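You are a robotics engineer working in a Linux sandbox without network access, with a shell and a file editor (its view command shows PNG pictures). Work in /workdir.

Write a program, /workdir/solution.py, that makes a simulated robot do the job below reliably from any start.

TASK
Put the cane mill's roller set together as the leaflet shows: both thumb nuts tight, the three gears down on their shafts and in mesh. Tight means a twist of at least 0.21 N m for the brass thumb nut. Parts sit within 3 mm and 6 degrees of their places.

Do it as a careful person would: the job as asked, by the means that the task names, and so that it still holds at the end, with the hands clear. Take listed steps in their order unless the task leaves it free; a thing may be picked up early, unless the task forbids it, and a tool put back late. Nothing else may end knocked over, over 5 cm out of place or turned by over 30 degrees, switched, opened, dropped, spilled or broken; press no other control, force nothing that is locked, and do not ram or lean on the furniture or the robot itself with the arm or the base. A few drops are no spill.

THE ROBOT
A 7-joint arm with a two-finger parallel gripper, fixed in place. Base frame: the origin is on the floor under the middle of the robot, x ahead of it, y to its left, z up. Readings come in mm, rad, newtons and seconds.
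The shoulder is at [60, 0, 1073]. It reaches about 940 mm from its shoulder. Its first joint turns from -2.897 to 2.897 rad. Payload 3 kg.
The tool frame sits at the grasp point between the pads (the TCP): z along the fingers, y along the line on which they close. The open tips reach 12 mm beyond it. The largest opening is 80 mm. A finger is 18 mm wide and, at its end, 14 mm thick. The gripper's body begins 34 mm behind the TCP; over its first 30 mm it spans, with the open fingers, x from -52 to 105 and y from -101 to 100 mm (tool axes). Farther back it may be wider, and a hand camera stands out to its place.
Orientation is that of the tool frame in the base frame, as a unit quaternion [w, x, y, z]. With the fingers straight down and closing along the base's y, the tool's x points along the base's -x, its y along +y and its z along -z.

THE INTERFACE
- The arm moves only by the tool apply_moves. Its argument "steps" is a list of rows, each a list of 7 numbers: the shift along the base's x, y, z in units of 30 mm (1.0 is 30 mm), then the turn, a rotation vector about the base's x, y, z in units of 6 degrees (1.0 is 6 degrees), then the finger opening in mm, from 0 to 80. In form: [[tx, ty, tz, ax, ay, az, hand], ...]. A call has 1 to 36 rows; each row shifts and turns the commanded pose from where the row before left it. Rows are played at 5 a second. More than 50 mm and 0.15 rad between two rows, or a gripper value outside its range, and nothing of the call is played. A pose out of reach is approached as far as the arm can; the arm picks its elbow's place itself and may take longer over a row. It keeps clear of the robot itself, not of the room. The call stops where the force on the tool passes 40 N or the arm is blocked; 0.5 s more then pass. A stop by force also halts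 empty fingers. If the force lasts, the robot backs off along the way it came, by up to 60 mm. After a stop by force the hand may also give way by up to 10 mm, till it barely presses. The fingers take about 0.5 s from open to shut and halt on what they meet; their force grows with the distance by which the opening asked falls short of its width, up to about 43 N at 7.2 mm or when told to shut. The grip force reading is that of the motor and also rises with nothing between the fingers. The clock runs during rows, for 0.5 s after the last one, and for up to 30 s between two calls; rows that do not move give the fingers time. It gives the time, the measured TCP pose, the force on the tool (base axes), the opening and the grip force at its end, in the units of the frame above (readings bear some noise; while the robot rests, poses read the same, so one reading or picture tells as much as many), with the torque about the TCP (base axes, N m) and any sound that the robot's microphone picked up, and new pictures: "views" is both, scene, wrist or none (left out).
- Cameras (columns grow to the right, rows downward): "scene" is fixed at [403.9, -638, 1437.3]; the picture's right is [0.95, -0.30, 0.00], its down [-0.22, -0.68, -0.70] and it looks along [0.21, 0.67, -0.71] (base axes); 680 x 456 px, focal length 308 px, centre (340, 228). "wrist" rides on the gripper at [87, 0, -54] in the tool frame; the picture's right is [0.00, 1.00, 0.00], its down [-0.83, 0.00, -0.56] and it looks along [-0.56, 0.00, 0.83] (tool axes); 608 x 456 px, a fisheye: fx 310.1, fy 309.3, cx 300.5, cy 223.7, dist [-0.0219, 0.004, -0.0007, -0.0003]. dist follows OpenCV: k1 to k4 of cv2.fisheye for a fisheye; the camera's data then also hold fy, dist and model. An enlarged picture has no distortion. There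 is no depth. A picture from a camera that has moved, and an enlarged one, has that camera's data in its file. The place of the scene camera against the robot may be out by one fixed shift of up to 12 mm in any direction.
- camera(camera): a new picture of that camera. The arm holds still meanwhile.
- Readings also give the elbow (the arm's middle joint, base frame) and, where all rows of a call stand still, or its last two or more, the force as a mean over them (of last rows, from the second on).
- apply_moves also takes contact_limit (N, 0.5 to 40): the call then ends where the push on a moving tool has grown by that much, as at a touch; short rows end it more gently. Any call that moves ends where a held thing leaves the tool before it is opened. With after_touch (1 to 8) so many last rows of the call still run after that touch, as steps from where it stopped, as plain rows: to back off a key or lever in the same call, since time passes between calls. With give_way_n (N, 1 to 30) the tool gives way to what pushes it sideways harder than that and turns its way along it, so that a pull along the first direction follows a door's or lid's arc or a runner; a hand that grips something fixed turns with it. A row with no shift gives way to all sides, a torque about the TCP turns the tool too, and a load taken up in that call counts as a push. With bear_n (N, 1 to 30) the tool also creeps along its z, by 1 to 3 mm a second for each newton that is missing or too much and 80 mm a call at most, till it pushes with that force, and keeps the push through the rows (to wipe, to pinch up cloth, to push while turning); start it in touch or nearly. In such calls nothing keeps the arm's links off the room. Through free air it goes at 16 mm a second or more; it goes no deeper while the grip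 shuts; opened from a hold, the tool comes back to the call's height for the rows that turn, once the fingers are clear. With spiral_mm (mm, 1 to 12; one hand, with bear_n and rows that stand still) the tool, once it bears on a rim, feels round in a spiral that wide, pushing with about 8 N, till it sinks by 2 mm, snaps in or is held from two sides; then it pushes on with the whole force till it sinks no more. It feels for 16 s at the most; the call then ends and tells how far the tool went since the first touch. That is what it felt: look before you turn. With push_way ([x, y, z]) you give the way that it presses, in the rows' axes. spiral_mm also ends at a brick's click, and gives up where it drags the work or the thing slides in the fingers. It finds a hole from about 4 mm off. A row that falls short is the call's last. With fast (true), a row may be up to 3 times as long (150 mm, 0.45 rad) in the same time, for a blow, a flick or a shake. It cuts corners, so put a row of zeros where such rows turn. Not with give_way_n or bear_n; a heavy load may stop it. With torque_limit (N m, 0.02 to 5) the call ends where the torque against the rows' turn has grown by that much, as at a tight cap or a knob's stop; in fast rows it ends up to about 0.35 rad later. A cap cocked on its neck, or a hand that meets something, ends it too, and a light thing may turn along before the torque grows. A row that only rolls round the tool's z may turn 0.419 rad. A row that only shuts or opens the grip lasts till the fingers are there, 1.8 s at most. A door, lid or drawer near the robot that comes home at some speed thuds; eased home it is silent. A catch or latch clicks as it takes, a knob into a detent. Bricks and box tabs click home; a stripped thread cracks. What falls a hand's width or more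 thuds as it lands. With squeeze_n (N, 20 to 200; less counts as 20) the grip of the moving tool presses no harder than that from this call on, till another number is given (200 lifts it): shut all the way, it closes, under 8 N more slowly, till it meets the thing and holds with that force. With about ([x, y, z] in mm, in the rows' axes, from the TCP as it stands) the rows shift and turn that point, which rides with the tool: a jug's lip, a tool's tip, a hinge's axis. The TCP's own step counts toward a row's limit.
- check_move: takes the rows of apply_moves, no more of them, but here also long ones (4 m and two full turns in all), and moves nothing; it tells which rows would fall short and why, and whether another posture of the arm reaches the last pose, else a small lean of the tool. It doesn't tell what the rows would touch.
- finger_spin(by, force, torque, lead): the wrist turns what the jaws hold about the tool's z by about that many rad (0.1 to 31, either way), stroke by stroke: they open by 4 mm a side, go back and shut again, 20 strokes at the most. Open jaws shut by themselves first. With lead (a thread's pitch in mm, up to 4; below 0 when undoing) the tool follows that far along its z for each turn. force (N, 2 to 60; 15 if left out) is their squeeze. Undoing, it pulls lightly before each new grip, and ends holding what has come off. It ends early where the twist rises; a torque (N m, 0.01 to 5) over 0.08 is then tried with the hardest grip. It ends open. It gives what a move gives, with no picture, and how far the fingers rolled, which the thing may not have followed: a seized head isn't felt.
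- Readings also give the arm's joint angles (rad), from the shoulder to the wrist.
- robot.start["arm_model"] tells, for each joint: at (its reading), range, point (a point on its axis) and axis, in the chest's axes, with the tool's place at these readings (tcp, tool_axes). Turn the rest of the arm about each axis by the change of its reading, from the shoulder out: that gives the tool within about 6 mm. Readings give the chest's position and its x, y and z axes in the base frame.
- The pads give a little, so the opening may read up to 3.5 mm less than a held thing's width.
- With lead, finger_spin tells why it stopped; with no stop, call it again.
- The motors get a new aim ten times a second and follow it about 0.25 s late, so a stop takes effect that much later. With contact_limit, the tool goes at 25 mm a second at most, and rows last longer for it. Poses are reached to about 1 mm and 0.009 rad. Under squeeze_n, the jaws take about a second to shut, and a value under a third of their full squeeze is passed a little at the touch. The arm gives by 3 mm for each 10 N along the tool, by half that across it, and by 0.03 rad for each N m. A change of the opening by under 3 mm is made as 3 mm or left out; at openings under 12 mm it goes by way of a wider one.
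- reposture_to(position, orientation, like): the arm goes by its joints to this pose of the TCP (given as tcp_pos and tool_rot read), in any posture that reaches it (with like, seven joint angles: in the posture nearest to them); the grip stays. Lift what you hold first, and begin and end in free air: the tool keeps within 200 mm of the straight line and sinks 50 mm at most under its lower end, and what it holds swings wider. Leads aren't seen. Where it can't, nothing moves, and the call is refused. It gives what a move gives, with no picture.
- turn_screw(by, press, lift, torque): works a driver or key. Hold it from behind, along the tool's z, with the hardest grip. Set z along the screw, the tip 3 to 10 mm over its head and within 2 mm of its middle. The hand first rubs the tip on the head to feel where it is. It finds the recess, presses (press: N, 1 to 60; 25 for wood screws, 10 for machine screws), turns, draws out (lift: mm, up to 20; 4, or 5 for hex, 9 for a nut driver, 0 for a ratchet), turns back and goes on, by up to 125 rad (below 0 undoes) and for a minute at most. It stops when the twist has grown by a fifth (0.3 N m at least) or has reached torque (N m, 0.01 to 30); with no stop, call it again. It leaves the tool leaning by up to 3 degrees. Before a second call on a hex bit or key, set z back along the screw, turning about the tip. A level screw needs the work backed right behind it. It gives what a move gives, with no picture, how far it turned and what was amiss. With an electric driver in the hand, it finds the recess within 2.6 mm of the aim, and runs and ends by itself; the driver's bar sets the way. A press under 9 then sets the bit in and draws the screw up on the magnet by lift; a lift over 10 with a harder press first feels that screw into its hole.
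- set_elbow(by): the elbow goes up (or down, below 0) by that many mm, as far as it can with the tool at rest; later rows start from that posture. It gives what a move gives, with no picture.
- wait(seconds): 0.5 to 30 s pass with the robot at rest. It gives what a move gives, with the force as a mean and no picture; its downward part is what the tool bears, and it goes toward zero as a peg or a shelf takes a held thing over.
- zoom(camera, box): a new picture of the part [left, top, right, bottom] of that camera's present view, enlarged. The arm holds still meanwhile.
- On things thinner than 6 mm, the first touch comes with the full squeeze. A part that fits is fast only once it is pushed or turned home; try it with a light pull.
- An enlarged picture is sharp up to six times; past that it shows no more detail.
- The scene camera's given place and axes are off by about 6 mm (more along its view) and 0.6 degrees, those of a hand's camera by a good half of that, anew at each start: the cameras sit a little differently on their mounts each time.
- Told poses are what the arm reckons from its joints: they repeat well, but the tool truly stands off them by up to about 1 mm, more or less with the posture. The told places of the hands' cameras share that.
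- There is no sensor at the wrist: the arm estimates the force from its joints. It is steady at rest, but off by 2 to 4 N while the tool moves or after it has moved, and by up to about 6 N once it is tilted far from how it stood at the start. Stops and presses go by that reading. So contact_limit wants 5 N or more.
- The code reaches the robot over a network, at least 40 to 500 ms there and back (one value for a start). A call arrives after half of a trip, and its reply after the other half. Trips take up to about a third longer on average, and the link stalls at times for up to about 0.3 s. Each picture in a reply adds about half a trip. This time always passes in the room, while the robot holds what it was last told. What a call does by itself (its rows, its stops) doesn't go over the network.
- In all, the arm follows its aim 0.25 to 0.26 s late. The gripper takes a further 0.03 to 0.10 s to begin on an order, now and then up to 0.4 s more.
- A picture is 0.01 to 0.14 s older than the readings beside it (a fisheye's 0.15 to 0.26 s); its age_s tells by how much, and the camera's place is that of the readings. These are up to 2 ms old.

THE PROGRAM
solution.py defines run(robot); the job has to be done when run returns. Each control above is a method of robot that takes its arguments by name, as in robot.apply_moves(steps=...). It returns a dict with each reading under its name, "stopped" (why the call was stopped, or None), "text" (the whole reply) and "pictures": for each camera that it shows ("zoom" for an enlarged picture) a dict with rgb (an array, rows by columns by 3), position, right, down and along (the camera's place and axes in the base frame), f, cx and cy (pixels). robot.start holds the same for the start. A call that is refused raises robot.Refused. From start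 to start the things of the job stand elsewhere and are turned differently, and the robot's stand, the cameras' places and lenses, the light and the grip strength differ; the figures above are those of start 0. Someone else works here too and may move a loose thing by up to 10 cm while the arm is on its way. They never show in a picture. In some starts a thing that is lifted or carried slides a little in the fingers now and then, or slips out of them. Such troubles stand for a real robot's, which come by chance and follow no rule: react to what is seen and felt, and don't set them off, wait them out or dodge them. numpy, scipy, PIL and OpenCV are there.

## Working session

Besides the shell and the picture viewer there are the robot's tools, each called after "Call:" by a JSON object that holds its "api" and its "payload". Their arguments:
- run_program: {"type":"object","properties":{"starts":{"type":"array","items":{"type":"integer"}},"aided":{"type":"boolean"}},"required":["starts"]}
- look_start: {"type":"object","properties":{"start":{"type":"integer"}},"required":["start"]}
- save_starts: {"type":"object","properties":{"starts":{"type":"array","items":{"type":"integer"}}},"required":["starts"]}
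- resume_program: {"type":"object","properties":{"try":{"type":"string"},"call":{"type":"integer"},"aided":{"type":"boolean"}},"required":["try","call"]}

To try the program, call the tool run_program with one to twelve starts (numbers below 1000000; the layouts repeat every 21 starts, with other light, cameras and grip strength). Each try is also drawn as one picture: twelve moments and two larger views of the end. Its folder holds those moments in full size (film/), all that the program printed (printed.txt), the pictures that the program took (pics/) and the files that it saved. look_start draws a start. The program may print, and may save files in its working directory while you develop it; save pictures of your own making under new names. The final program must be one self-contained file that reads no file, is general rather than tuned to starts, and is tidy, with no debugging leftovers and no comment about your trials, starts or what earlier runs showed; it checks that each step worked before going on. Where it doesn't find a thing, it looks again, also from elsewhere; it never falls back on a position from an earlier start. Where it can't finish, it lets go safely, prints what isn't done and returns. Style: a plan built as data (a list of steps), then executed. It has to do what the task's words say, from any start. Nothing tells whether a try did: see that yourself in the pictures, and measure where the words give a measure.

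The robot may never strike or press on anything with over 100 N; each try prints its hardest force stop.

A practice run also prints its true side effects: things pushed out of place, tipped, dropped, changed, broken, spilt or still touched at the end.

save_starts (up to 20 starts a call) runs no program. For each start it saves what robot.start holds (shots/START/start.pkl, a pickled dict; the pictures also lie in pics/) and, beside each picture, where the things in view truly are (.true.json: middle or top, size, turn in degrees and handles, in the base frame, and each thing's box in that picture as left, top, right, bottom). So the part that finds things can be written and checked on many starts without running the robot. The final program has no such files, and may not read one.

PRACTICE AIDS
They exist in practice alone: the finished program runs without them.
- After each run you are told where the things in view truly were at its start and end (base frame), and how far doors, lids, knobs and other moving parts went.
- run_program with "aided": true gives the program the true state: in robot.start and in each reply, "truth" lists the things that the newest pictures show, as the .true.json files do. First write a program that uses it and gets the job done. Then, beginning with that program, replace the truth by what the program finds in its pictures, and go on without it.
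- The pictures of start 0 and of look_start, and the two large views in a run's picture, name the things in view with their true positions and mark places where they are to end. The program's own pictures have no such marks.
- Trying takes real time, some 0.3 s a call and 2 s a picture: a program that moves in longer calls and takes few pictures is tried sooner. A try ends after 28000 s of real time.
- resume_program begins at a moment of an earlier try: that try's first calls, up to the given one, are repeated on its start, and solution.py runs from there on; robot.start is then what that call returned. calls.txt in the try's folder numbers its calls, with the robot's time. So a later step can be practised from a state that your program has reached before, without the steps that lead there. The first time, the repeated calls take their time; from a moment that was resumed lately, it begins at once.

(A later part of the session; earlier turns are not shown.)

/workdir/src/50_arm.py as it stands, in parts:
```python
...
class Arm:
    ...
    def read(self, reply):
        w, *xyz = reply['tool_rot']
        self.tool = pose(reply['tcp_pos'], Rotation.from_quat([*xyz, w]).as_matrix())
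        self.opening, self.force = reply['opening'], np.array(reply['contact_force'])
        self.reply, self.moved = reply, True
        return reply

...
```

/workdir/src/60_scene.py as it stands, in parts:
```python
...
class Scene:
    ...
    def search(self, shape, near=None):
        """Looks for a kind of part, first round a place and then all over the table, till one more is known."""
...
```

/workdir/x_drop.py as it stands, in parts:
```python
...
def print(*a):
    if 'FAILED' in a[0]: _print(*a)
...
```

```bash
cd /workdir; cat src/10_head.py src/20_shapes.py; cat x_dev.py x_log.py
```

```text
"""Assembles the cane mill's roller set in the order of its leaflet.

Every part is found by matching its edges in the hand camera's pictures, taken,
measured again in the fingers, and felt into its place.  Units: mm, rad, N.
"""
import functools
import itertools
from collections import namedtuple

import cv2
import numpy as np
from scipy.optimize import least_squares
from scipy.spatial.transform import Rotation

DEG = np.pi / 180
EX, EY, UP = np.eye(3)


class Trouble(Exception):
    """A step did not work out."""


# ---------------------------------------------------------------- poses

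def turn(vector):
    return cv2.Rodrigues(np.asarray(vector, float))[0]


def turn_of(axes):
    return Rotation.from_matrix(axes).as_rotvec()


def pose(place=(0, 0, 0), axes=np.eye(3)):
    result = np.eye(4)
    result[:3, :3], result[:3, 3] = axes, place
    return result


def spun(angle, axis=UP):
    return pose(axes=turn(np.multiply(axis, angle)))


def flat(x, y, z, yaw=0.0):
    return pose((x, y, z), turn((0, 0, yaw)))


def levelled(where):
    return flat(*where[:3, 3], heading(where[:3, 0]))


def shifted(start, by):
    return pose(start[:3, 3] + by, start[:3, :3])


def inverse(forward):
    return pose(-forward[:3, :3].T @ forward[:3, 3], forward[:3, :3].T)


def carry(where, points):
    return np.asarray(points, float) @ where[:3, :3].T + where[:3, 3]


def unit(vector):
    return vector / np.maximum(np.linalg.norm(vector, axis=-1, keepdims=True), 1e-9)


def heading(vector):
    return float(np.arctan2(vector[1], vector[0]))


def level(angle):
    return np.array([np.cos(angle), np.sin(angle), 0.0])


def wrap(angle, period=2 * np.pi):
    return (angle + period / 2) % period - period / 2


def tilt(where):
    return float(np.arccos(np.clip(where[2, 2], -1, 1)))


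def apart(one, other):
    """Level distance between two poses."""
    return float(np.linalg.norm(one[:2, 3] - other[:2, 3]))


def swing(source, target):
    """The shortest rotation that takes one direction to another."""
    normal = np.cross(source, target)
    return turn(unit(normal) * np.arctan2(np.linalg.norm(normal), source @ target))


def span(half, step):
    count = int(round(half / step))
    return np.arange(-count, count + 1) * step


def square_grid(half, step):
    return np.array([(x, y, 0.0) for x in span(half, step) for y in span(half, step)])


# ---------------------------------------------------------------- the parts' shapes

class Shape:
    """The edges and solids of a thing, in its own axes."""

    def __init__(self, name, period=None):
        self.name, self.period = name, period
        self.points = np.zeros((0, 3))
        self.tangents = np.zeros((0, 3))
        self.tubes, self.outlined, self.boxes, self.patches = [], [], [], []
        self.grain = None

    def add(self, points, tangents):
        self.points = np.vstack([self.points, points])
        self.tangents = np.vstack([self.tangents, unit(np.asarray(tangents, float))])
        return self

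    def ring(self, radius, z, count, at=(0, 0)):
        angle = np.arange(count) * 2 * np.pi / count
        cos, sin = np.cos(angle), np.sin(angle)
        return self.add(np.c_[at[0] + radius * cos, at[1] + radius * sin, np.full(count, z)],
                        np.c_[-sin, cos, np.zeros(count)])

    def line(self, start, end, count):
        start, end = np.array(start, float), np.array(end, float)
        share = (np.arange(count) + 1) / (count + 1)
        return self.add(start + np.outer(share, end - start), np.tile(end - start, (count, 1)))

    def rectangle(self, half_x, half_y, z, counts, at=(0, 0)):
        x, y = at
        for side in (-1, 1):
            self.line((x - half_x, y + side * half_y, z), (x + half_x, y + side * half_y, z), counts[0])
            self.line((x + side * half_x, y - half_y, z), (x + side * half_x, y + half_y, z), counts[1])
        return self

    def tube(self, radius, low, high, outline=0, at=(0, 0)):
        self.tubes.append((np.array(at, float), radius, low, high))
        if outline:
            self.outlined.append((np.array(at, float), radius, np.linspace(low, high, outline + 2)[1:-1]))
        return self

    def box(self, low, high):
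        self.boxes.append((np.array(low, float), np.array(high, float)))
        return self

    def patch(self, colour, xs, ys, zs):
        self.patches.append((colour, np.array(list(itertools.product(xs, ys, zs)), float)))
        return self

    def round_patch(self, colour, radius, z, middles=((0, 0),)):
        points = [(*at, z) + radius * level(angle) for at in middles for angle in np.arange(8) * np.pi / 4]
        self.patches.append((colour, np.array(points)))
        return self

    def hides(self, points, eye, slack=-0.45):
        """Which points the solids hide from the eye, both in the shape's axes."""
        ray = eye - points
        ray = np.where(np.abs(ray) < 1e-6, 1e-6, ray)
        hidden = np.zeros(len(points), bool)
        for low, high in self.boxes:
            a, b = (low - slack - points) / ray, (high + slack - points) / ray
            hidden |= np.maximum(np.minimum(a, b).max(1), 0) < np.minimum(np.maximum(a, b).min(1), 1)
        square = (ray[:, :2] ** 2).sum(1)
        for at, radius, low, high in self.tubes:
            offset = points[:, :2] - at
            middle = -(offset * ray[:, :2]).sum(1) / square
            half = np.sqrt(np.maximum(middle ** 2 - ((offset ** 2).sum(1) - (radius + slack) ** 2) / square, 0))
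            a, b = (low - slack - points[:, 2]) / ray[:, 2], (high + slack - points[:, 2]) / ray[:, 2]
            enter = np.maximum(np.maximum(middle - half, np.minimum(a, b)), 0)
            hidden |= enter < np.minimum(np.minimum(middle + half, np.maximum(a, b)), 1)
        return hidden

    def gap(self, points):
        """Distance of points, in the shape's axes, from its solids."""
        gaps = [np.linalg.norm(np.maximum(np.maximum(low - points, points - high), 0), axis=1)
                for low, high in self.boxes]
        for at, radius, low, high in self.tubes:
            across = np.linalg.norm(points[:, :2] - at, axis=1) - radius
            along = np.maximum(low - points[:, 2], points[:, 2] - high)
            gaps.append(np.hypot(np.maximum(across, 0), np.maximum(along, 0)))
        return np.min(gaps, axis=0)

    def cloud(self):
        return self.skin(8)

    def middle(self):
        return (self.cloud.min(0) + self.cloud.max(0)) / 2

    def size(self):
        """How far the solids reach from the middle."""
        return float(np.linalg.norm(self.cloud - self.middle, axis=1).max())

    def skin(self, spacing):
        """Points all over the solids."""
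        def steps(low, high):
            return np.linspace(low, high, int(np.ceil((high - low) / spacing)) + 1)
        clouds = []
        for low, high in self.boxes:
            grid = np.array(list(itertools.product(*map(steps, low, high))))
            clouds.append(grid[((grid == low) | (grid == high)).any(1)])
        for at, radius, low, high in self.tubes:
            rim = [radius * level(arc / radius) for arc in steps(0, 2 * np.pi * radius)]
            clouds += [np.add(rim, (*at, z)) for z in steps(low, high)]
        return np.vstack(clouds)

    def edges(self, where, eye):
        """The edge points and their directions that show from the eye, in the base frame."""
        eye = carry(inverse(where), eye)
        points, tangents = [self.points], [self.tangents]
        for at, radius, heights in self.outlined:
            toward = eye[:2] - at
            if np.linalg.norm(toward) > 1.3 * radius:
                spread = np.arccos(radius / np.linalg.norm(toward))
                for side in (-spread, spread):
                    rim = at + radius * level(heading(toward) + side)[:2]
                    points.append(np.c_[np.tile(rim, (len(heights), 1)), heights])
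                    tangents.append(np.tile(UP, (len(heights), 1)))
        points, tangents = np.vstack(points), np.vstack(tangents)
        shown = ~self.hides(points, eye)
        return carry(where, points[shown]), tangents[shown] @ where[:3, :3].T


# The frame's axes: x through its posts, z = 0 on the table.
POSTS = ((90, 0), (-90, 0))
SHAFTS = ((0, 20), (36, -16), (-36, -16))
BASE_TOP, BEARING_TOP, POST_TOP, STUD_TOP = 20.0, 33.0, 108.2, 121.2
ROLLER_FOOT = 22.3
JOURNAL, BARREL_TOP, ROUND_TOP, ROLLER_LENGTH = 12.0, 81.0, 101.0, 119.0
PLATE_THICK, TAB_Y, TAB_TOP = 6.0, -49.0, 30.0
BUSH_BODY, BUSH_HEIGHT = 6.0, 14.0
NUT_HEIGHT = 17.5
GEAR_THICK, GEAR_HEIGHT = 12.0, 22.0
TRAY_FLOOR, TRAY_RIM = 4.0, 16.0


def frame_shape():
    shape = Shape('frame', 2 * np.pi).box((-110, -60, 0), (110, 62, BASE_TOP))
    for at in SHAFTS:
        shape.ring(13.9, BEARING_TOP - 0.2, 36, at).ring(7.45, BEARING_TOP, 20, at)
        shape.tube(14, BASE_TOP, BEARING_TOP - 0.2, at=at)
    for at in POSTS:
        shape.ring(9, POST_TOP, 28, at).tube(9, BASE_TOP, POST_TOP, 8, at)
        shape.ring(3.1, STUD_TOP, 10, at).tube(3.8, POST_TOP, STUD_TOP - 0.8, at=at)
    return shape.patch('green', span(102, 34), (-52, 54), [BASE_TOP]).round_patch('brass', 11, BEARING_TOP, SHAFTS)


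def roller_shape(name, radius, rim, fluted):
    shape = Shape(name, np.pi / 2)
    shape.radius, shape.grain = radius, Shape('barrel').tube(radius - 0.4, JOURNAL, BARREL_TOP)
    for z in np.linspace(JOURNAL + 7, BARREL_TOP - 7, 8):
        shape.grain.ring(radius - 0.8, z, 15)
    if fluted:
        shape.grain.tangents[:] = UP
    shape.tube(radius - 0.4, JOURNAL, BARREL_TOP, 16).ring(rim, BARREL_TOP, 48).ring(rim, JOURNAL, 32)
    shape.tube(7, 0, JOURNAL, 3).ring(6.7, 0, 12)
    shape.tube(7, BARREL_TOP, ROUND_TOP, 6).ring(7, ROUND_TOP, 12)
    shape.box((-5, -5, ROUND_TOP), (5, 5, ROLLER_LENGTH - 1.5))
    shape.rectangle(3.45, 3.45, ROLLER_LENGTH, (3, 3)).rectangle(5, 5, ROLLER_LENGTH - 1.5, (4, 4))
    for x, y in itertools.product((-5, 5), repeat=2):
        shape.line((x, y, ROUND_TOP), (x, y, ROLLER_LENGTH - 1.5), 5)
    return shape


def plate_shape():
    shape = Shape('bearing plate', 2 * np.pi)
    shape.box((-108, -54, 0), (108, 50, PLATE_THICK)).box((-18, -54, PLATE_THICK), (18, -44, TAB_TOP))
    shape.rectangle(107.85, 51.8, PLATE_THICK, (26, 13), (0, -2)).rectangle(18, 5, TAB_TOP - 0.4, (6, 2), (0, TAB_Y))
    for at in SHAFTS:
        shape.ring(11.9, PLATE_THICK, 28, at)
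    for at in POSTS:
        shape.ring(4.6, PLATE_THICK, 18, at)
    return shape.patch('green', span(100, 25), (-38, 42), [PLATE_THICK])


def bush_shape():
    shape = Shape('bush').tube(11.5, 0, BUSH_BODY, 2).tube(16, BUSH_BODY, BUSH_HEIGHT - 0.4, 4)
    shape.round_patch('brass', 11, BUSH_HEIGHT / 2).ring(11.2, 0, 32).ring(7.85, 0, 24)
    return shape.ring(15.8, BUSH_HEIGHT - 0.1, 44).ring(7.85, BUSH_HEIGHT, 28).ring(15.9, BUSH_BODY + 0.1, 36)


def nut_shape():
    shape = Shape('thumb nut').tube(9.5, 0, 6.3, 2).tube(14.8, 6.3, NUT_HEIGHT - 0.5, 5)
    shape.round_patch('brass', 9, NUT_HEIGHT / 2).ring(9.2, 0.4, 28).ring(4.1, 0.4, 14)
    return shape.ring(14.0, NUT_HEIGHT, 56).ring(14.3, 6.5, 24)


def gear_shape(name, teeth, root, tip):
    shape = Shape(name, np.pi / 2).tube(tip, 0, GEAR_THICK).tube(12, GEAR_THICK, GEAR_HEIGHT - 0.6)
    shape.teeth, shape.radius = teeth, tip
    shape.round_patch('dark', root - 2, GEAR_THICK).ring(11.5, GEAR_HEIGHT, 24)
    shape.rectangle(5.43, 5.43, GEAR_HEIGHT, (6, 6)).rectangle(5.43, 5.43, 0, (6, 6))
    for face, angle in itertools.product((0 * UP, GEAR_THICK * UP), np.arange(teeth) * 2 * np.pi / teeth):
        out, side, between = level(angle), level(angle + np.pi / 2), angle + np.pi / teeth
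        shape.add([tip * out + face, root * level(between) + face], [side, level(between + np.pi / 2)])
        for flank in (-side, side):
            shape.add([(root + 2.5) * out + 2.45 * flank + face, (tip - 1.5) * out + 1.55 * flank + face],
                      [out, out - 0.4 * flank])
    return shape


def tray_shape(name, rings=(), rails=()):
    shape = Shape(name, 2 * np.pi)
    for side in (-1, 1):
        shape.line((-125, side * 154.5, 15), (125, side * 154.5, 15), 28)
        shape.line((side * 139.5, -140, 15), (side * 139.5, 140, 15), 30)
        shape.box((-139, side * 152 - 2.5, 0), (139, side * 152 + 2.5, TRAY_RIM - 1))
        shape.box((side * 137 - 2.5, -154, 0), (side * 137 + 2.5, 154, TRAY_RIM - 1))
    for at in rings:
        shape.tube(19.5, TRAY_FLOOR, 17, at=at).ring(19.3, 17, 20, at).ring(8, 17, 10, at)
    for x in rails:
        shape.box((x - 5, 20, TRAY_FLOOR), (x + 5, 120, TRAY_RIM)).rectangle(5, 50, TRAY_RIM, (2, 20), (x, 70))
    shape.grain = shape
    return shape


def leaflet_shape():
    """The leaflet in the axes of its lower edge, with y leading behind it."""
    shape = Shape('leaflet', 2 * np.pi).line((-210, 0, 1), (210, 0, 1), 40)
    for x in (-210, 210):
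        shape.line((x, 0, 1), (x, 134, 265), 24)
    for low in range(0, 265, 14):
        shape.box((-210, low * 134 / 265 + 1, low), (210, 195, low + 14))
    return shape


def corner_shape():
    """The table's front corner at the wall: x runs along the front edge to the right, y to the back."""
    shape = Shape('table corner', 2 * np.pi).line((0, 0, 0), (700, 0, 0), 50).line((0, 0, 0), (0, 450, 0), 60)
    return shape.patch('red', [0], span(200, 50) + 150, (15, 40))


@functools.cache
def finger_shape(opening):
    """Both fingers in the tool's axes, with the edges of their tips that face the camera."""
    shape = Shape('fingers')
    for side in (-1, 1):
        inner, seam, outer = side * (opening / 2 + np.array([0, 9.3, 14]))
        shape.line((9, inner, 9.3), (9, outer, 9.3), 14).line((9, seam, -6), (9, seam, 9), 8)
        for half, near, far, back, front in ((9, 0, 14, -7, 12), (10.5, 2, 19, -18, -7), (10.5, 7, 27, -36, -18)):
            near, far = sorted((side * (opening / 2 + near), side * (opening / 2 + far)))
            shape.box((-half, near, back), (half, far, front))
    return shape


FRAME, PLATE, BUSH, NUT = frame_shape(), plate_shape(), bush_shape(), nut_shape()
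LEAFLET, CORNER = leaflet_shape(), corner_shape()
TRAYS = (tray_shape('roller tray', rings=((-60, 75), (60, 90), (60, -20))), tray_shape('gear tray', rails=(-65, 65)))
TRAY_BOTTOM = Shape('tray bottom').box((-138, -153, 0), (138, 153, TRAY_FLOOR))
LARGE_ROLLER = roller_shape('large roller', 27.0, 26.2, fluted=True)
SMALL_ROLLER = roller_shape('small roller', 21.0, 20.3, fluted=False)
LARGE_GEAR = gear_shape('large gear', 16, 24.5, 32.3)
SMALL_GEAR = gear_shape('small gear', 12, 17.2, 25.0)
ROLLERS, GEARS = (LARGE_ROLLER, SMALL_ROLLER), (LARGE_GEAR, SMALL_GEAR)
SMALL_PARTS = (BUSH, NUT, *GEARS)
PALM = Shape('palm').box((-21, -103, -105), (21, 103, -34))
HAND = Shape('hand').box((-23, -105, -105), (23, 105, -32)).box((-54, -19, -82), (-23, 19, -40))
HAND.box((66, -18, -78), (108, 18, -33)).box((23, -12, -100), (90, 12, -58))
HAND.tube(52, -140, -102).box((-40, -92, -150), (40, 0, -102)).tube(60, -260, -140)
HAND_SKIN = HAND.skin(8)
WRIST_SKIN = 72 * unit(Shape('wrist').box((-5, -5, -5), (5, 5, 5)).skin(1))


@functools.cache
def finger_skin(opening):
    return finger_shape(opening).skin(4)


# ---- dev only
import pickle
np.set_printoptions(precision=2, suppress=True, linewidth=170)
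LOG = []
_run = run
_zoom = Arm.zoom
def _logged_zoom(self, box):
    v = _zoom(self, box)
    v.index = len(LOG)
    LOG.append(dict(jpg=cv2.imencode('.jpg', v.rgb, [1, 97])[1], f=v.focal, c=v.centre + .5, tool=v.tool, opening=self.opening, mount=self.mount.copy(), fits=[], clock=self.reply['clock']))
    return v
Arm.zoom = _logged_zoom
_fit = fit
def fit(shape, start, views, *a, **k):
    m = _fit(shape, start, views, *a, **k)
    for v in views:
        if hasattr(v, 'index'): LOG[v.index]['fits'].append((shape.name, m.pose, m.share, start))
    return m
def show(w): return '[%.2f %.2f %.2f] yaw %.1f tilt %.1f' % (*w[:3, 3], heading(w[:3, 0]) / DEG, tilt(w) / DEG)
def dump(): pickle.dump(LOG, open('log.pkl', 'wb'))
def run(robot):
    try: go(robot)
    finally: dump()
def resumed(robot):
    if 'arm_model' not in robot.start or 'wrist' not in robot.start.get('pictures',{}):
        r=robot.camera(camera='wrist'); d=dict(robot.start); d.update(r); d.setdefault('arm_model',dict(point=[0,[60,0,0]])); d.setdefault('chest position',[0,0,1073]); robot.start=d
# ---- dev logging
import time, traceback, resource
_LINES = []
def say(*a):
    _LINES.append(' '.join(str(x) for x in a))
def dump():
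    pickle.dump(LOG, open('log.pkl', 'wb')); open('log.txt', 'w').write('\n'.join(_LINES) + '\n')
def _wrap(cls, name, after=None):
    f = getattr(cls, name)
    def g(self, *a, **k):
        arm = self if isinstance(self, Arm) else self.arm
        try: r = f(self, *a, **k)
        except Trouble as e:
            
            if not hasattr(e, 'told'): say('t%d v%d' % (arm.reply['clock'], len(LOG) - 1), name, 'TROUBLE', e, _ms(2))
            e.told = 1; raise
        except Exception:
            say(traceback.format_exc()); print('UNEXPECTED'); raise
        txt = after(self, r, *a, **k) if after else ''
        if txt is not None: say('t%d v%d' % (arm.reply['clock'], len(LOG) - 1), name, txt)
        return r
    setattr(cls, name, g)
def _st(arm): return '%s F%s op%.1f g%.0f %s' % (arm.tool[:3, 3], arm.force, arm.opening, arm.reply['finger_force'], arm.reply.get('sound') or '')
def _play(self, r, poses, **k):
    if r or k or self.reply.get('sound'): return '%s %s %s' % (k, _st(self) + (' M%s' % np.array(self.reply['moment']) if 'torque_limit' in k else ''), (r or '')[:90] if 'changed by as much' not in (r or '') else 'TOUCH')
_wrap(Arm, 'play', _play)
_merit = merit
_M = []
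def merit(shape, match, views, blockers, **k):
    r = _merit(shape, match, views, blockers, **k); _M.append('%.2f' % r); return r
def _ms(n):
    r = ','.join(_M[-n:]); del _M[:]; return 'm' + r
_R = []
_readings = readings
def readings(*a):
    r = _readings(*a); _R.extend(r); return r
def _top():
    r = ' '.join('%s/%.0f:%.2f' % (sh.name.split()[0][0] + sh.name.split()[-1][0], tilt(w) / DEG, m) for m, sh, w in sorted(_R, key=lambda x: -x[0])[:3]); del _R[:]; del _M[:]; return r
_doubt = Scene.doubt
def _logged_doubt(self, part):
    say('t%d v%d' % (self.arm.reply['clock'], len(LOG) - 1), 'doubt', part.shape.name, show(part.pose), _top()); return _doubt(self, part)
Scene.doubt = _logged_doubt
_wrap(Hand, 'sight', lambda s, r, p, v, w: '%s %s %s' % (p.shape.name, show(p.pose), _top()))
_wrap(Hand, 'approach', lambda s, r, *a: 'lean%.0f tw%.0f d%.0f lasting %s op%.0f' % (lean_of(r[1]) / DEG, s.arm.attitude(r[1])[2] / DEG, s.arm.stretch(r[1]), s.grip.lasting, s.arm.hand))
_wrap(Hand, 'measure', lambda s, r, *a: '%s slant %.1f moved %.2f %s' % (s.scene.held.pose[:3, 3], np.arctan2(-s.scene.held.pose[0, 2], -s.scene.held.pose[2, 2]) / DEG, r, _ms(2)))
_wrap(Hand, 'lower', lambda s, r, g, h, *a, **k: 'to %.1f: %s' % (h, (s.arm.tool @ s.scene.held.pose - g)[:3, 3]))
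def _roll(s, r, a, adv=0):
    if a > 1 and s.hand == 0: return '%s F%s M%s op%.1f g%.0f miss %.1f %s' % (s.tool[:3, 3], s.force, np.array(s.reply['moment']), s.opening, s.reply['finger_force'], s.miss(s.aim)[1] / DEG, s.reply.get('sound') or '')
_wrap(Hand, 'held_fast', lambda s, r: str(r))
_wrap(Arm, 'reposture', lambda s, r, t: str(r) + str(s.reply['joint angles']))
_wrap(Fitter, 'nut_on', lambda s, r, st: '%s %s' % (r - (s.scene.frame @ st.seat)[:3, 3], _ms(1)))
_KNOWN = ('clock','tcp_pos','tool_rot','contact_force','mean force','moment','opening','finger_force','joint angles','elbow','chest position','chest axes','taken','stops so far',"joints allow a turn about the tool's z of")
_read = Arm.read
def _logged_read(self, r):
    extra = [l for l in r.get('text', '').split('\n') if any(w in l for w in ('sound', 'hear', 'thud', 'click', 'crack', 'short', 'microph'))]
    if extra: say('t%d' % r['clock'], 'EXTRA', [l[:140] for l in extra], [k for k in r if k not in _KNOWN])
    return _read(self, r)
Arm.read = _logged_read
_wrap(Arm, 'roll', _roll); _wrap(Arm, 'stir', lambda s, r, m, rad: str(rad))
_wrap(Hand, 'resists', lambda s, r, *a: str(r))
_wrap(Hand, 'set_down'); _wrap(Hand, 'recover')
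_wrap(Scene, 'follow_frame', lambda s, r, *a: '%s sh%.2f' % (show(s.frame), LOG[-1]['fits'][-1][2]))
_wrap(Scene, 'search', lambda s, r, sh, *a: '%s missing %d %s' % (sh.name, s.missing(sh), [show(p.pose) for p in s.loose if p.shape is sh]))
_wrap(Fitter, 'remeasure', lambda s, r, i, *a: '%s sh%.2f' % (show(s.scene.fitted[i][1]), LOG[-1]['fits'][-1][2]))
_wrap(Fitter, 'confirm', lambda s, r, st, g, p: '%s tilt %.1f %s' % ((p.pose - g)[:3, 3], tilt(p.pose) / DEG, _ms(1)))
def _state(f):
    sc = f.scene
    return dict(mount=f.arm.mount.copy(), level=sc.level, frame=sc.frame, leaflet=sc.leaflet, corner=sc.corner, wall=sc.wall, shoulder=f.arm.shoulder, trays=[(a.name, b) for a, b in sc.trays], loose=[(p.shape.name, p.pose) for p in sc.loose], fitted=[(a.name, b) for a, b in sc.fitted])
_STATES = []
_CALLS = [0]
def _done(s, r, step):
    _STATES.append((step.name, _CALLS[0], _state(s))); pickle.dump(_STATES, open('states.pkl', 'wb'))
    dump(); return ('' if r else 'FAILED ') + '===== %s done; call %d cpu %.0f rss %d dq %.0f' % (step.name, _CALLS[0], time.process_time(), resource.getrusage(0).ru_maxrss // 1024, (s.arm.reply['joint angles'][0] - s.arm.bearing(s.arm.tool[:3, 3])) / DEG) + (' missing %s' % {k.name: s.scene.missing(k) for k in STOCK if s.scene.missing(k)} if step.shape is None else '')
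_wrap(Fitter, 'carry_out', _done)
_wrap(Fitter, 'turn_gear', lambda s, r, st, g: 'by %.1f %s' % (wrap(heading(r[:3, 0]) - heading(g[:3, 0])) / DEG, _st(s.arm)))
def go(robot):
    for n in 'apply_moves zoom wait finger_spin camera reposture_to check_move set_elbow'.split():
        def counted(f):
            def g(*a, **k):
                _CALLS[0] += 1; return f(*a, **k)
            return g
        setattr(robot, n, counted(getattr(robot, n)))
    try: _run(robot)
    except Exception:
        say(traceback.format_exc()); raise
```

```bash
cd /workdir; grep -n -B14 -A6 "did not get round" runs/049_start610/log.txt | cut -c1-200 | head -110; echo ======; grep -n -B10 -A6 "did not get round" runs/049_start624/log.txt | cut -c1-200 | head -40
```

```text
======
```

```bash
cd /workdir; awk '/bearing plate done/{p=1} /second thumb nut done/{p=0} p' runs/049_start622/log.txt | cut -c1-220 | head -90
```

```text
t304 v56 carry_out ===== bearing plate done; call 188 cpu 93 rss 334 dq -16
t312 v57 sight thumb nut [165.85 748.29 739.86] yaw -0.2 tilt 0.0 tn/0:0.77 tn/1:0.66 bb/0:0.51
t315 v58 sight thumb nut [165.84 748.30 739.85] yaw -0.5 tilt 0.0 tn/0:0.78 tn/1:0.69 tn/1:0.68
t315 v58 approach lean0 tw48 d677 lasting True op44
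t318 v58 play {'contact_limit': 10} [166.8 747.9 755.2] F[-0.8 -0.4  2. ] op43.8 g0  
t320 v58 play {'squeeze_n': 200} [166.7 747.9 755.3] F[-0.5 -0.7  1.7] op29.4 g26  
t322 v59 measure [-0.89  0.01 15.23] slant -0.1 moved 0.22 m0.83,0.84
t330 v60 follow_frame [533.59 463.29 739.87] yaw 74.1 tilt 0.0 sh0.77
t330 v61 measure [-0.89 -0.02 15.35] slant -0.1 moved 0.12 m0.79,0.79
t335 v62 measure [-0.89 -0.02 15.34] slant -0.1 moved 0.01 m0.76,0.76
t337 v62 play {'contact_limit': 6.5} [558.4 550.7 876.3] F[-0.2 -0.2  1.6] op28.9 g25  TOUCH
t337 v62 lower to -2.0: [-0.47  0.21  6.89]
t342 v62 roll [557.3 553.  874.4] F[-0.3  4.2  0.7] M[ 0.07 -0.15  0.03] op28.9 g24 miss 0.3 
t343 v62 play {'contact_limit': 6.5} [557.3 553.  874.4] F[-0.7  2.2  0.4] op28.9 g24  TOUCH
t344 v62 play {'contact_limit': 6.5} [557.3 552.9 874.4] F[-0.2  2.6  0.8] op28.9 g24  TOUCH
t344 v62 held_fast True
t352 v62 play {'squeeze_n': 22} [556.8 551.5 875.8] F[-0.8  5.9  0.2] op29.2 g21  
t355 v62 roll [558.2 552.7 874.8] F[ 1.6 10.6  0.9] M[-0.16 -0.05  0.09] op28.9 g20 miss 0.4 
t362 v62 play {'squeeze_n': 22} [556.3 550.8 874.6] F[-3.5  1.8  0.7] op29.2 g20  
t365 v62 roll [559.  552.  873.8] F[5.  9.9 1.1] M[-0.34  0.07  0.  ] op28.9 g19 miss 0.4 
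t373 v62 play {'squeeze_n': 22} [557.  551.9 874.3] F[-3.5  0.3  0.2] op29.2 g21  
t376 v62 roll [557.8 552.5 873.5] F[ 2.3  5.9 -0.2] M[0.   0.06 0.09] op28.9 g20 miss 0.5 
t383 v62 play {'squeeze_n': 22} [557.4 552.  873.6] F[-0.3  4.  -0.1] op29.2 g20  
t386 v62 roll [557.9 552.8 872.4] F[ 1.2  7.6 -0.4] M[-0.03  0.   -0.07] op28.9 g20 miss 0.3 
t393 v62 play {'squeeze_n': 22} [557.2 551.4 872. ] F[-0.5  3.1 -0.2] op29.2 g21  
t396 v62 roll [558.7 552.3 871. ] F[-0.2  6.4  0.6] M[ 0.12 -0.19  0.  ] op28.9 g20 miss 0.4 
t403 v62 play {'squeeze_n': 22} [557.3 551.4 870.2] F[-1.2  4.1  0.7] op29.2 g21  
t406 v62 roll [556.7 554.1 869.6] F[-0.9  7.6 -0.1] M[ 0.18 -0.05  0.03] op29.6 g21 miss 0.9 
t414 v62 play {'squeeze_n': 22} [556.7 550.6 870.5] F[-3.7  0.1  0.2] op29.0 g21  
t417 v62 roll [557.3 553.9 871.9] F[-1.6  7.5  0.4] M[ 0.29 -0.2   0.09] op29.6 g22 miss 0.6 
t424 v62 play {'squeeze_n': 200} [557.7 550.7 870.9] F[-1.  2.  0.] op28.9 g26  
t426 v62 play {'torque_limit': 0.23} [557.2 550.5 870.9] F[-0.6 -0.6  0.7] op28.9 g26  M[-0.01  0.   -0.14] stopped in row 3: the torque grew by the amount asked; the commanded pose is now the measu
t426 v62 resists True
t426 v62 play {'squeeze_n': 22} [557.2 550.5 870.9] F[0.3 0.7 0.2] op28.9 g26  
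t430 v62 roll [556.2 555.9 871.8] F[ 3.  11.8  0.6] M[ 0.24 -0.11  0.28] op29.2 g26 miss 0.4 
t437 v62 play {'squeeze_n': 200} [558.2 550.  870.1] F[-0.5  1.5  0.8] op29.0 g26  
t439 v62 play {'torque_limit': 0.23} [557.3 549.9 870.3] F[-0.9  1.1 -0.2] op28.7 g26  M[ 0.19 -0.1   0.03] stopped in row 4: the torque grew by the amount asked; the commanded pose is now the measu
t439 v62 resists True
t440 v62 play {'squeeze_n': 22} [557.3 549.9 870.3] F[-0.9 -0.8 -0.2] op28.7 g26  
t442 v62 play {} [558.  555.4 871.3] F[ 0.1 -0.2  0.4] op0.0 g21  stopped in row 8: the held thing left the tool; the commanded pose is now the measured one
t442 v62 roll [558.  555.4 871.3] F[ 0.1 -0.2  0.4] M[ 0.07 -0.02 -0.04] op0.0 g21 miss 0.0 
t447 v62 play {'contact_limit': 20} [558.6 555.3 917.1] F[-1.  -0.8 -2.6] op40.0 g0  
t447 v62 recover 
t464 v65 follow_frame [527.89 444.12 739.87] yaw 72.0 tilt 0.0 sh0.64
t464 v65 nut_on TROUBLE the nut does not show on its stud m0.37
t469 v65 play {'contact_limit': 20} [ 558.6  444.  1032.6] F[-0.3  0.1 -1.6] op40.0 g0  
t469 v65 recover 
t482 v67 nut_on [-0.64  1.41 -0.45] m0.73
t485 v67 play {'contact_limit': 10} [555.1 531.2 868.8] F[-0.1 -1.2  0.7] op40.0 g0  
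t489 v67 play {'squeeze_n': 200} [555.2 531.7 869.6] F[-2.3 -0.2  0.7] op29.4 g26  
t491 v67 play {'torque_limit': 0.23} [555.  531.6 869.5] F[ 0.5 -1.   0.1] op28.9 g26  M[ 0.53  0.05 -0.09] stopped in row 5: the torque grew by the amount asked; the commanded pose is now the measu
t491 v67 resists True
t492 v67 play {'squeeze_n': 22} [555.  531.6 869.5] F[ 0.5 -0.8  0.1] op28.9 g26  
t496 v67 roll [555.2 531.6 869.2] F[-0.5  0.8  0. ] M[-0.06  0.   -0.03] op29.2 g26 miss 0.4 
t503 v67 play {'squeeze_n': 200} [554.7 531.1 869.8] F[-0.6 -0.6 -0.2] op29.2 g26  
t504 v67 play {'torque_limit': 0.23} [554.7 531.1 870. ] F[-0.6  0.4  0.5] op29.2 g26  M[-0.16 -0.16 -0.21] stopped in row 2: the torque grew by the amount asked; the commanded pose is now the measu
t504 v67 resists True
t504 v67 play {'squeeze_n': 22} [554.7 531.1 870. ] F[-0.3  0.1  0.4] op29.2 g26  
t508 v67 roll [553.7 533.  870.4] F[-1.4  1.4  1. ] M[0.17 0.02 0.19] op29.6 g26 miss 0.7 
t519 v69 nut_on [-0.12  1.33 -0.35] m0.74
t519 v69 carry_out ===== first thumb nut done; call 313 cpu 100 rss 334 dq -20
t525 v70 sight thumb nut [322.21 680.28 743.86] yaw -0.2 tilt 0.0 tn/0:0.71 tn/52:0.60 bb/0:0.51
t528 v71 sight thumb nut [322.23 680.15 743.85] yaw -0.3 tilt 0.0 tn/0:0.75 tn/0:0.62 tn/0:0.62
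t528 v71 approach lean0 tw21 d650 lasting True op44
t531 v71 play {'contact_limit': 10} [321.5 679.6 759.6] F[-0.7 -0.6  2.1] op43.6 g0  
t532 v71 play {'squeeze_n': 200} [321.5 679.5 759.7] F[-0.6 -0.7  2.2] op29.5 g25  
t536 v72 measure [-0.54 -0.02 15.62] slant 0.4 moved 0.24 m0.85,0.85
t543 v73 follow_frame [528.26 443.30 739.87] yaw 72.3 tilt 0.0 sh0.84
t543 v74 measure [-0.54 -0.02 15.77] slant 0.4 moved 0.15 m0.81,0.81
t548 v75 measure [-0.54 -0.03 15.75] slant 0.4 moved 0.02 m0.79,0.78
t550 v75 play {'contact_limit': 6.5} [500.4 358.1 877. ] F[-0.3 -1.7  1.5] op29.2 g26  TOUCH
t550 v75 lower to -2.0: [-0.93  0.2   7.18]
t554 v75 roll [500.4 359.6 875.9] F[-2.1  4.7  3.7] M[ 0.16 -0.05  0.05] op29.2 g26 miss 0.2 
t556 v75 play {'contact_limit': 6.5} [500.4 359.6 875.9] F[-0.7  3.6  1.3] op29.2 g26  TOUCH
t557 v75 play {'contact_limit': 6.5} [500.4 359.6 875.9] F[-1.1  3.6  1.4] op29.2 g26  TOUCH
t557 v75 held_fast True
t565 v75 play {'squeeze_n': 22} [499.6 358.9 876.8] F[-1.9  2.6 -0.7] op29.6 g20  
t568 v75 roll [501.3 358.9 875.9] F[0.1 4.7 0.7] M[ 0.02 -0.01  0.03] op29.6 g20 miss 0.2 
t575 v75 play {'squeeze_n': 22} [499.5 358.7 875.4] F[-2.3  3.3  0.4] op29.6 g21  
t578 v75 roll [500.7 359.4 874.8] F[-0.4  6.6  1. ] M[-0.03 -0.09 -0.1 ] op29.4 g20 miss 0.3 
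t585 v75 play {'squeeze_n': 22} [499.6 358.5 874.4] F[-1.4  2.5 -0.2] op29.0 g20  
t588 v75 roll [501.9 358.4 873.6] F[3.9 5.8 1. ] M[-0.15  0.09 -0.08] op28.9 g20 miss 0.5 
t595 v75 play {'squeeze_n': 22} [499.6 358.8 872.5] F[-1.5  3.8  0.7] op29.2 g20  
t598 v75 roll [500.9 359.4 871.4] F[1.4 6.6 1. ] M[-0.23 -0.08  0.07] op28.9 g19 miss 0.3 
t606 v75 play {'squeeze_n': 22} [499.6 358.6 873.2] F[-3.3  1.7  0. ] op29.2 g21  
t609 v75 roll [500.8 359.4 872.1] F[0.1 5.1 0.2] M[ 0.07 -0.06  0.01] op28.9 g19 miss 0.2 
t616 v75 play {'squeeze_n': 22} [499.8 358.7 871.5] F[-4.8  2.   1.1] op29.2 g20  
t619 v75 roll [500.8 359.2 870.1] F[-1.7  3.2  0.4] M[ 0.1  -0.18  0.32] op29.1 g20 miss 0.7 
t625 v75 play {'squeeze_n': 22} [499.9 358.9 870.5] F[-3.2  1.5  1.3] op29.4 g20  
t629 v75 roll [501.5 358.1 869.6] F[-3.3  1.8  2.9] M[-0.14 -0.1   0.29] op28.9 g19 miss 0.4 
```

```bash
cd /workdir; cat runs/049_start610/printed.txt; awk '/find the frame and the parts done/{p=1} /bearing plate done/{p=0} p' runs/049_start610/log.txt | grep -v " lower \| measure " | cut -c1-190 | head -70
```

```text
first small roller: the small roller was not where it had been
second small roller: the fingers did not get round the small roller
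second small roller: the fingers did not get round the small roller
second small roller: the arm was stopped: stopped in row 16: the held thing left the tool; the commanded pose is now the measured one
second small roller: the fingers did not get round the small roller
bearing plate: the arm was stopped: stopped in row 6: the held thing left the tool; the commanded pose is now the measured one
bush of the first small roller: the bush was not where it had been
The roller set is assembled.
t99 v19 carry_out ===== find the frame and the parts done; call 62 cpu 80 rss 332 dq -10 missing {}
t150 v23 sight large roller [678.21 118.15 766.94] yaw 21.8 tilt 90.0 lr/90:0.55 sr/95:0.31
t157 v24 sight large roller [678.38 118.41 766.74] yaw 20.9 tilt 89.8 lr/90:0.56 sr/93:0.39
t157 v24 approach lean4 tw109 d563 lasting True op28
t161 v24 play {'contact_limit': 10} [713.7  28.8 769.9] F[ 0.   1.  -1.8] op28.4 g0  
t162 v24 play {'squeeze_n': 200} [713.5  28.8 769.9] F[ 0.   0.9 -1.6] op13.5 g26  
t163 v24 play {'squeeze_n': 20} [713.5  28.8 769.9] F[ 0.1  0.9 -1.6] op13.5 g26  
t192 v30 play {'squeeze_n': 200} [672.9  77.4 949.8] F[-0.2  0.8 -7.1] op13.9 g26  
t202 v32 follow_frame [663.33 -58.69 739.69] yaw -26.8 tilt 0.0 sh0.92
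t209 v34 play {'contact_limit': 9} [667.1 -41.7 879.1] F[-0.3  1.5 -7.8] op13.9 g26  
t215 v35 play {'contact_limit': 6.5} [666.9 -41.3 862.7] F[ 0.2  1.2 -6.4] op13.9 g26  TOUCH
t216 v35 play {'contact_limit': 8} [667.4 -41.2 862.7] F[-0.6  0.5 -5.8] op13.9 g26  TOUCH
t221 v36 confirm [-0.03 -0.04 -0.71] tilt 0.4 m0.59
t221 v36 carry_out ===== large roller done; call 119 cpu 90 rss 332 dq -5
t227 v37 doubt small roller [716.49 149.47 742.47] yaw 10.9 tilt 0.0 sr/0:0.23
t241 v40 search small roller missing 0 ['[698.80 387.92 742.85] yaw -2.9 tilt 0.0', '[765.05 135.82 765.80] yaw -33.7 tilt 91.2']
t241 v40 sight TROUBLE the small roller was not where it had been m0.16,0.14
t266 v40 play {'contact_limit': 20} [ 692.8   73.  1007.8] F[-0.9  0.8 -1.7] op79.9 g0  
t266 v40 recover 
t280 v41 sight small roller [699.05 388.19 743.71] yaw -2.0 tilt 0.0 sr/0:0.77
t283 v42 sight small roller [699.10 388.29 743.74] yaw -2.0 tilt 0.0 sr/0:0.76
t283 v42 approach lean0 tw16 d660 lasting True op28
t285 v42 play {'contact_limit': 10} [698.6 388.1 840. ] F[-0.6 -0.1 -0.2] op27.7 g0  
t287 v42 play {'squeeze_n': 200} [698.8 388.  840.2] F[-0.4  0.2 -0.4] op13.9 g26  
t298 v44 follow_frame [662.84 -59.26 739.69] yaw -26.9 tilt 0.0 sh0.92
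t310 v46 play {'contact_limit': 9} [687.2 -89.3 874.1] F[-1.7  0.9 -4.1] op13.9 g26  
t315 v47 play {'contact_limit': 6.5} [687.6 -89.6 859.1] F[-2.3  0.9 -3. ] op13.9 g26  TOUCH
t317 v47 play {'contact_limit': 8} [687.7 -89.6 859.1] F[-1.7  0.7 -3.1] op13.9 g26  TOUCH
t321 v48 confirm [ 0.04 -0.04 -0.52] tilt 0.8 m0.75
t321 v48 carry_out ===== first small roller done; call 160 cpu 123 rss 332 dq 4
t350 v52 sight small roller [765.40 135.69 764.53] yaw -30.8 tilt 89.9 sr/90:0.59
t355 v53 sight small roller [765.30 135.65 764.52] yaw -30.6 tilt 89.7 sr/90:0.65
t355 v53 approach lean14 tw69 d620 lasting False op62
t358 v53 play {'contact_limit': 10} [778.8 157.7 767.3] F[-0.2  1.  -0.7] op61.7 g0  
t360 v53 play {'squeeze_n': 200} [779.8 155.7 767.4] F[ 3.7 -1.9 -1.6] op45.2 g26  
t384 v56 play {'contact_limit': 20} [ 773.9  108.8 1008.2] F[-0.6  1.   0.1] op79.9 g0  
t384 v56 recover 
t410 v60 sight small roller [775.66 134.22 764.03] yaw -19.5 tilt 89.8 sr/90:0.57
t415 v61 sight small roller [775.60 134.20 764.23] yaw -19.6 tilt 89.8 sr/90:0.63
t415 v61 approach lean12 tw79 d625 lasting False op62
t418 v61 play {'contact_limit': 10} [783.3 158.6 766.1] F[ 0.3 -0.2 -0.6] op61.7 g0  
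t420 v61 play {'squeeze_n': 200} [785.2 157.1 766.7] F[ 3.2 -0.4  0.4] op45.5 g25  
t446 v64 play {'contact_limit': 20} [ 774.3  111.7 1007.5] F[-0.9  0.2 -1.5] op79.9 g0  
t446 v64 recover 
t466 v68 sight small roller [783.50 134.98 763.54] yaw -9.7 tilt 89.6 sr/90:0.54
t471 v69 sight small roller [783.17 134.37 764.12] yaw -9.6 tilt 89.6 sr/90:0.61
t471 v69 approach lean18 tw61 d647 lasting True op28
t475 v69 play {'contact_limit': 10} [799.8 229.1 767.8] F[ 0.1 -0.3 -1.2] op27.7 g0  
t476 v69 play {'squeeze_n': 200} [799.9 229.1 767.8] F[ 1.3 -0.2 -1.3] op13.5 g27  
t477 v69 play {'squeeze_n': 20} [799.8 229.1 767.8] F[ 1.2  0.  -1.1] op13.5 g26  
t481 v69 play {} [790.  175.1 860.6] F[-0.6  1.2 -1.5] op0.0 g0  stopped in row 16: the held thing left the tool; the commanded pose is now the measured on
t487 v69 play {'contact_limit': 20} [790.2 174.9 905.4] F[ 0.1  1.1 -1.8] op22.1 g0  
t502 v72 search small roller missing 0 ['[800.47 126.70 764.07] yaw 20.9 tilt 89.4']
t502 v72 recover 
t545 v76 sight small roller [800.44 127.63 763.83] yaw 11.0 tilt 89.6 sr/90:0.64
t551 v77 sight small roller [800.45 127.63 764.03] yaw 10.3 tilt 89.7 sr/90:0.65
t551 v77 approach lean12 tw99 d642 lasting False op62
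t554 v77 play {'contact_limit': 10} [797.5 177.6 766.8] F[-0.9  0.3 -0.3] op61.7 g0  
t556 v77 play {'squeeze_n': 200} [798.7 177.1 768.7] F[3.9 0.3 1.8] op45.2 g25  
t580 v80 play {'contact_limit': 20} [ 776.4  109.6 1008.1] F[-0.5  1.2 -1.4] op79.9 g0  
t580 v80 recover 
t604 v84 sight small roller [803.34 125.87 764.78] yaw 5.6 tilt 90.1 sr/90:0.59
t614 v85 sight small roller [803.42 125.76 764.24] yaw 10.7 tilt 89.7 sr/90:0.61
t619 v86 sight small roller [803.44 125.64 764.33] yaw 9.7 tilt 89.8 sr/90:0.62
t619 v86 approach lean5 tw104 d661 lasting False op62
t623 v86 play {'contact_limit': 10} [796.9 174.9 767. ] F[-0.9  0.2 -1.3] op61.4 g0  
t624 v86 play {'squeeze_n': 200} [798.4 174.9 770.4] F[0.  0.1 3.7] op42.6 g26  
t639 v88 play {'contact_limit': 6.5} [579.1 254.5 766.8] F[-1.5  1.  -4.4] op41.2 g22  TOUCH
t641 v88 set_down 
t661 v92 sight small roller [553.16 209.44 764.11] yaw -29.3 tilt 89.9 sr/90:0.55
```

```bash
cd /workdir; cat runs/049_start624/printed.txt; awk '/find the frame and the parts done/{p=1} /bearing plate done/{p=0} p' runs/049_start624/log.txt | grep -B4 -A3 "recover" | cut -c1-190 | head -30
python3 - <<'E'
import glob,re,numpy as np
for d in sorted(glob.glob('runs/04[789]_start*')):
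    L=open(d+'/log.txt').read().split('\n')
    fr=[np.array([float(x) for x in re.search(r'\[(.*?)\]',l).group(1).split()]+[float(re.search(r'yaw (\S+)',l).group(1))]) for l in L if ' follow_frame [' in l]
    F=[np.array([float(x) for x in re.search(r'F\[(.*?)\]',l).group(1).split()]) for l in L if ' roll [' in l]
    f=np.array([np.hypot(*x[:2]) for x in F]) if F else np.zeros(1)
    print(d[5:], 'frame moved %.1f yaw %.1f'%(np.linalg.norm((fr[-1]-fr[0])[:2]),fr[-1][3]-fr[0][3]) if fr else '', 'rolls',len(F),'F med %.1f max %.1f'%(np.median(f),f.max()), ''.join('TF'[l.endswith('False')] for l in L if ' resists ' in l))
E
```

```text
second small roller: the fingers did not get round the small roller
The roller set is assembled.
t296 v55 approach lean12 tw62 d710 lasting False op62
t298 v55 play {'contact_limit': 10} [317.5 785.  767. ] F[ 0.6 -0.3  2.3] op61.4 g0  
t300 v55 play {'squeeze_n': 200} [319.4 785.  766.5] F[2.1 1.1 0.4] op46.4 g33  
t319 v58 play {'contact_limit': 20} [ 352.9  738.4 1007.3] F[-0.1 -0.2 -1. ] op80.0 g0  
t319 v58 recover 
t339 v62 sight small roller [331.08 764.32 762.85] yaw 29.2 tilt 89.7 sr/90:0.63
t343 v63 sight small roller [331.07 764.27 763.03] yaw 29.1 tilt 89.7 sr/90:0.63
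t343 v63 approach lean22 tw50 d718 lasting False op56
047_start400 frame moved 1.0 yaw -0.7 rolls 24 F med 3.8 max 7.0 FTTTFFFFT
047_start401 frame moved 1.1 yaw -0.6 rolls 18 F med 4.0 max 10.7 TTTT
047_start402 frame moved 2.2 yaw -0.4 rolls 19 F med 5.2 max 7.3 TTTT
047_start403 frame moved 1.3 yaw -0.1 rolls 20 F med 4.4 max 11.0 TTTT
047_start404 frame moved 1.1 yaw -0.8 rolls 19 F med 6.6 max 12.8 TTTT
047_start405 frame moved 1.8 yaw -0.6 rolls 21 F med 4.3 max 8.2 TTTT
047_start406 frame moved 0.6 yaw -0.4 rolls 19 F med 6.3 max 10.2 TTTT
047_start407 frame moved 3.6 yaw -0.9 rolls 21 F med 3.3 max 8.8 TTTT
047_start408 frame moved 0.8 yaw -1.1 rolls 18 F med 4.7 max 11.8 TTTT
047_start409 frame moved 0.4 yaw -0.5 rolls 21 F med 5.3 max 7.3 TTTFT
048_start410 frame moved 0.6 yaw -0.6 rolls 23 F med 3.9 max 8.8 TTTT
048_start411 frame moved 2.3 yaw -0.8 rolls 19 F med 3.3 max 5.4 TTTT
048_start412 frame moved 1.6 yaw -0.7 rolls 18 F med 2.4 max 4.9 TTTT
048_start413 frame moved 0.8 yaw -0.4 rolls 19 F med 5.2 max 8.8 TTTT
048_start414 frame moved 0.8 yaw 0.0 rolls 18 F med 4.8 max 12.0 FTTTT
048_start415 frame moved 3.2 yaw -0.2 rolls 19 F med 2.4 max 6.5 TTTT
048_start416 frame moved 0.7 yaw 0.0 rolls 0 F med 0.0 max 0.0 
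048_start417 frame moved 4.4 yaw -0.4 rolls 19 F med 4.1 max 6.5 TTTT
048_start418 frame moved 0.6 yaw -0.2 rolls 18 F med 4.0 max 7.4 TTTT
048_start420 frame moved 0.1 yaw 0.0 rolls 0 F med 0.0 max 0.0 
049_start609 frame moved 1.7 yaw -0.5 rolls 18 F med 1.8 max 4.4 TTTT
049_start610 frame moved 3.9 yaw -0.6 rolls 23 F med 3.9 max 10.0 TFTFTFT
049_start612 frame moved 0.4 yaw 0.1 rolls 20 F med 5.6 max 11.6 TTTT
049_start613 frame moved 2.0 yaw -0.5 rolls 22 F med 5.4 max 9.8 TTTT
049_start618 frame moved 1.4 yaw 0.0 rolls 20 F med 2.6 max 8.9 TTTT
049_start622 frame moved 24.4 yaw -1.9 rolls 22 F med 5.7 max 12.2 TTTTTT
049_start623 frame moved 1.8 yaw 0.2 rolls 20 F med 2.7 max 4.8 TTFTT
049_start624 frame moved 1.7 yaw -0.6 rolls 18 F med 5.8 max 9.9 TTTT
049_start625 frame moved 2.0 yaw -0.5 rolls 18 F med 4.8 max 12.2 TTTT
049_start626 frame moved 0.7 yaw -0.6 rolls 18 F med 5.3 max 9.5 TTTT
```

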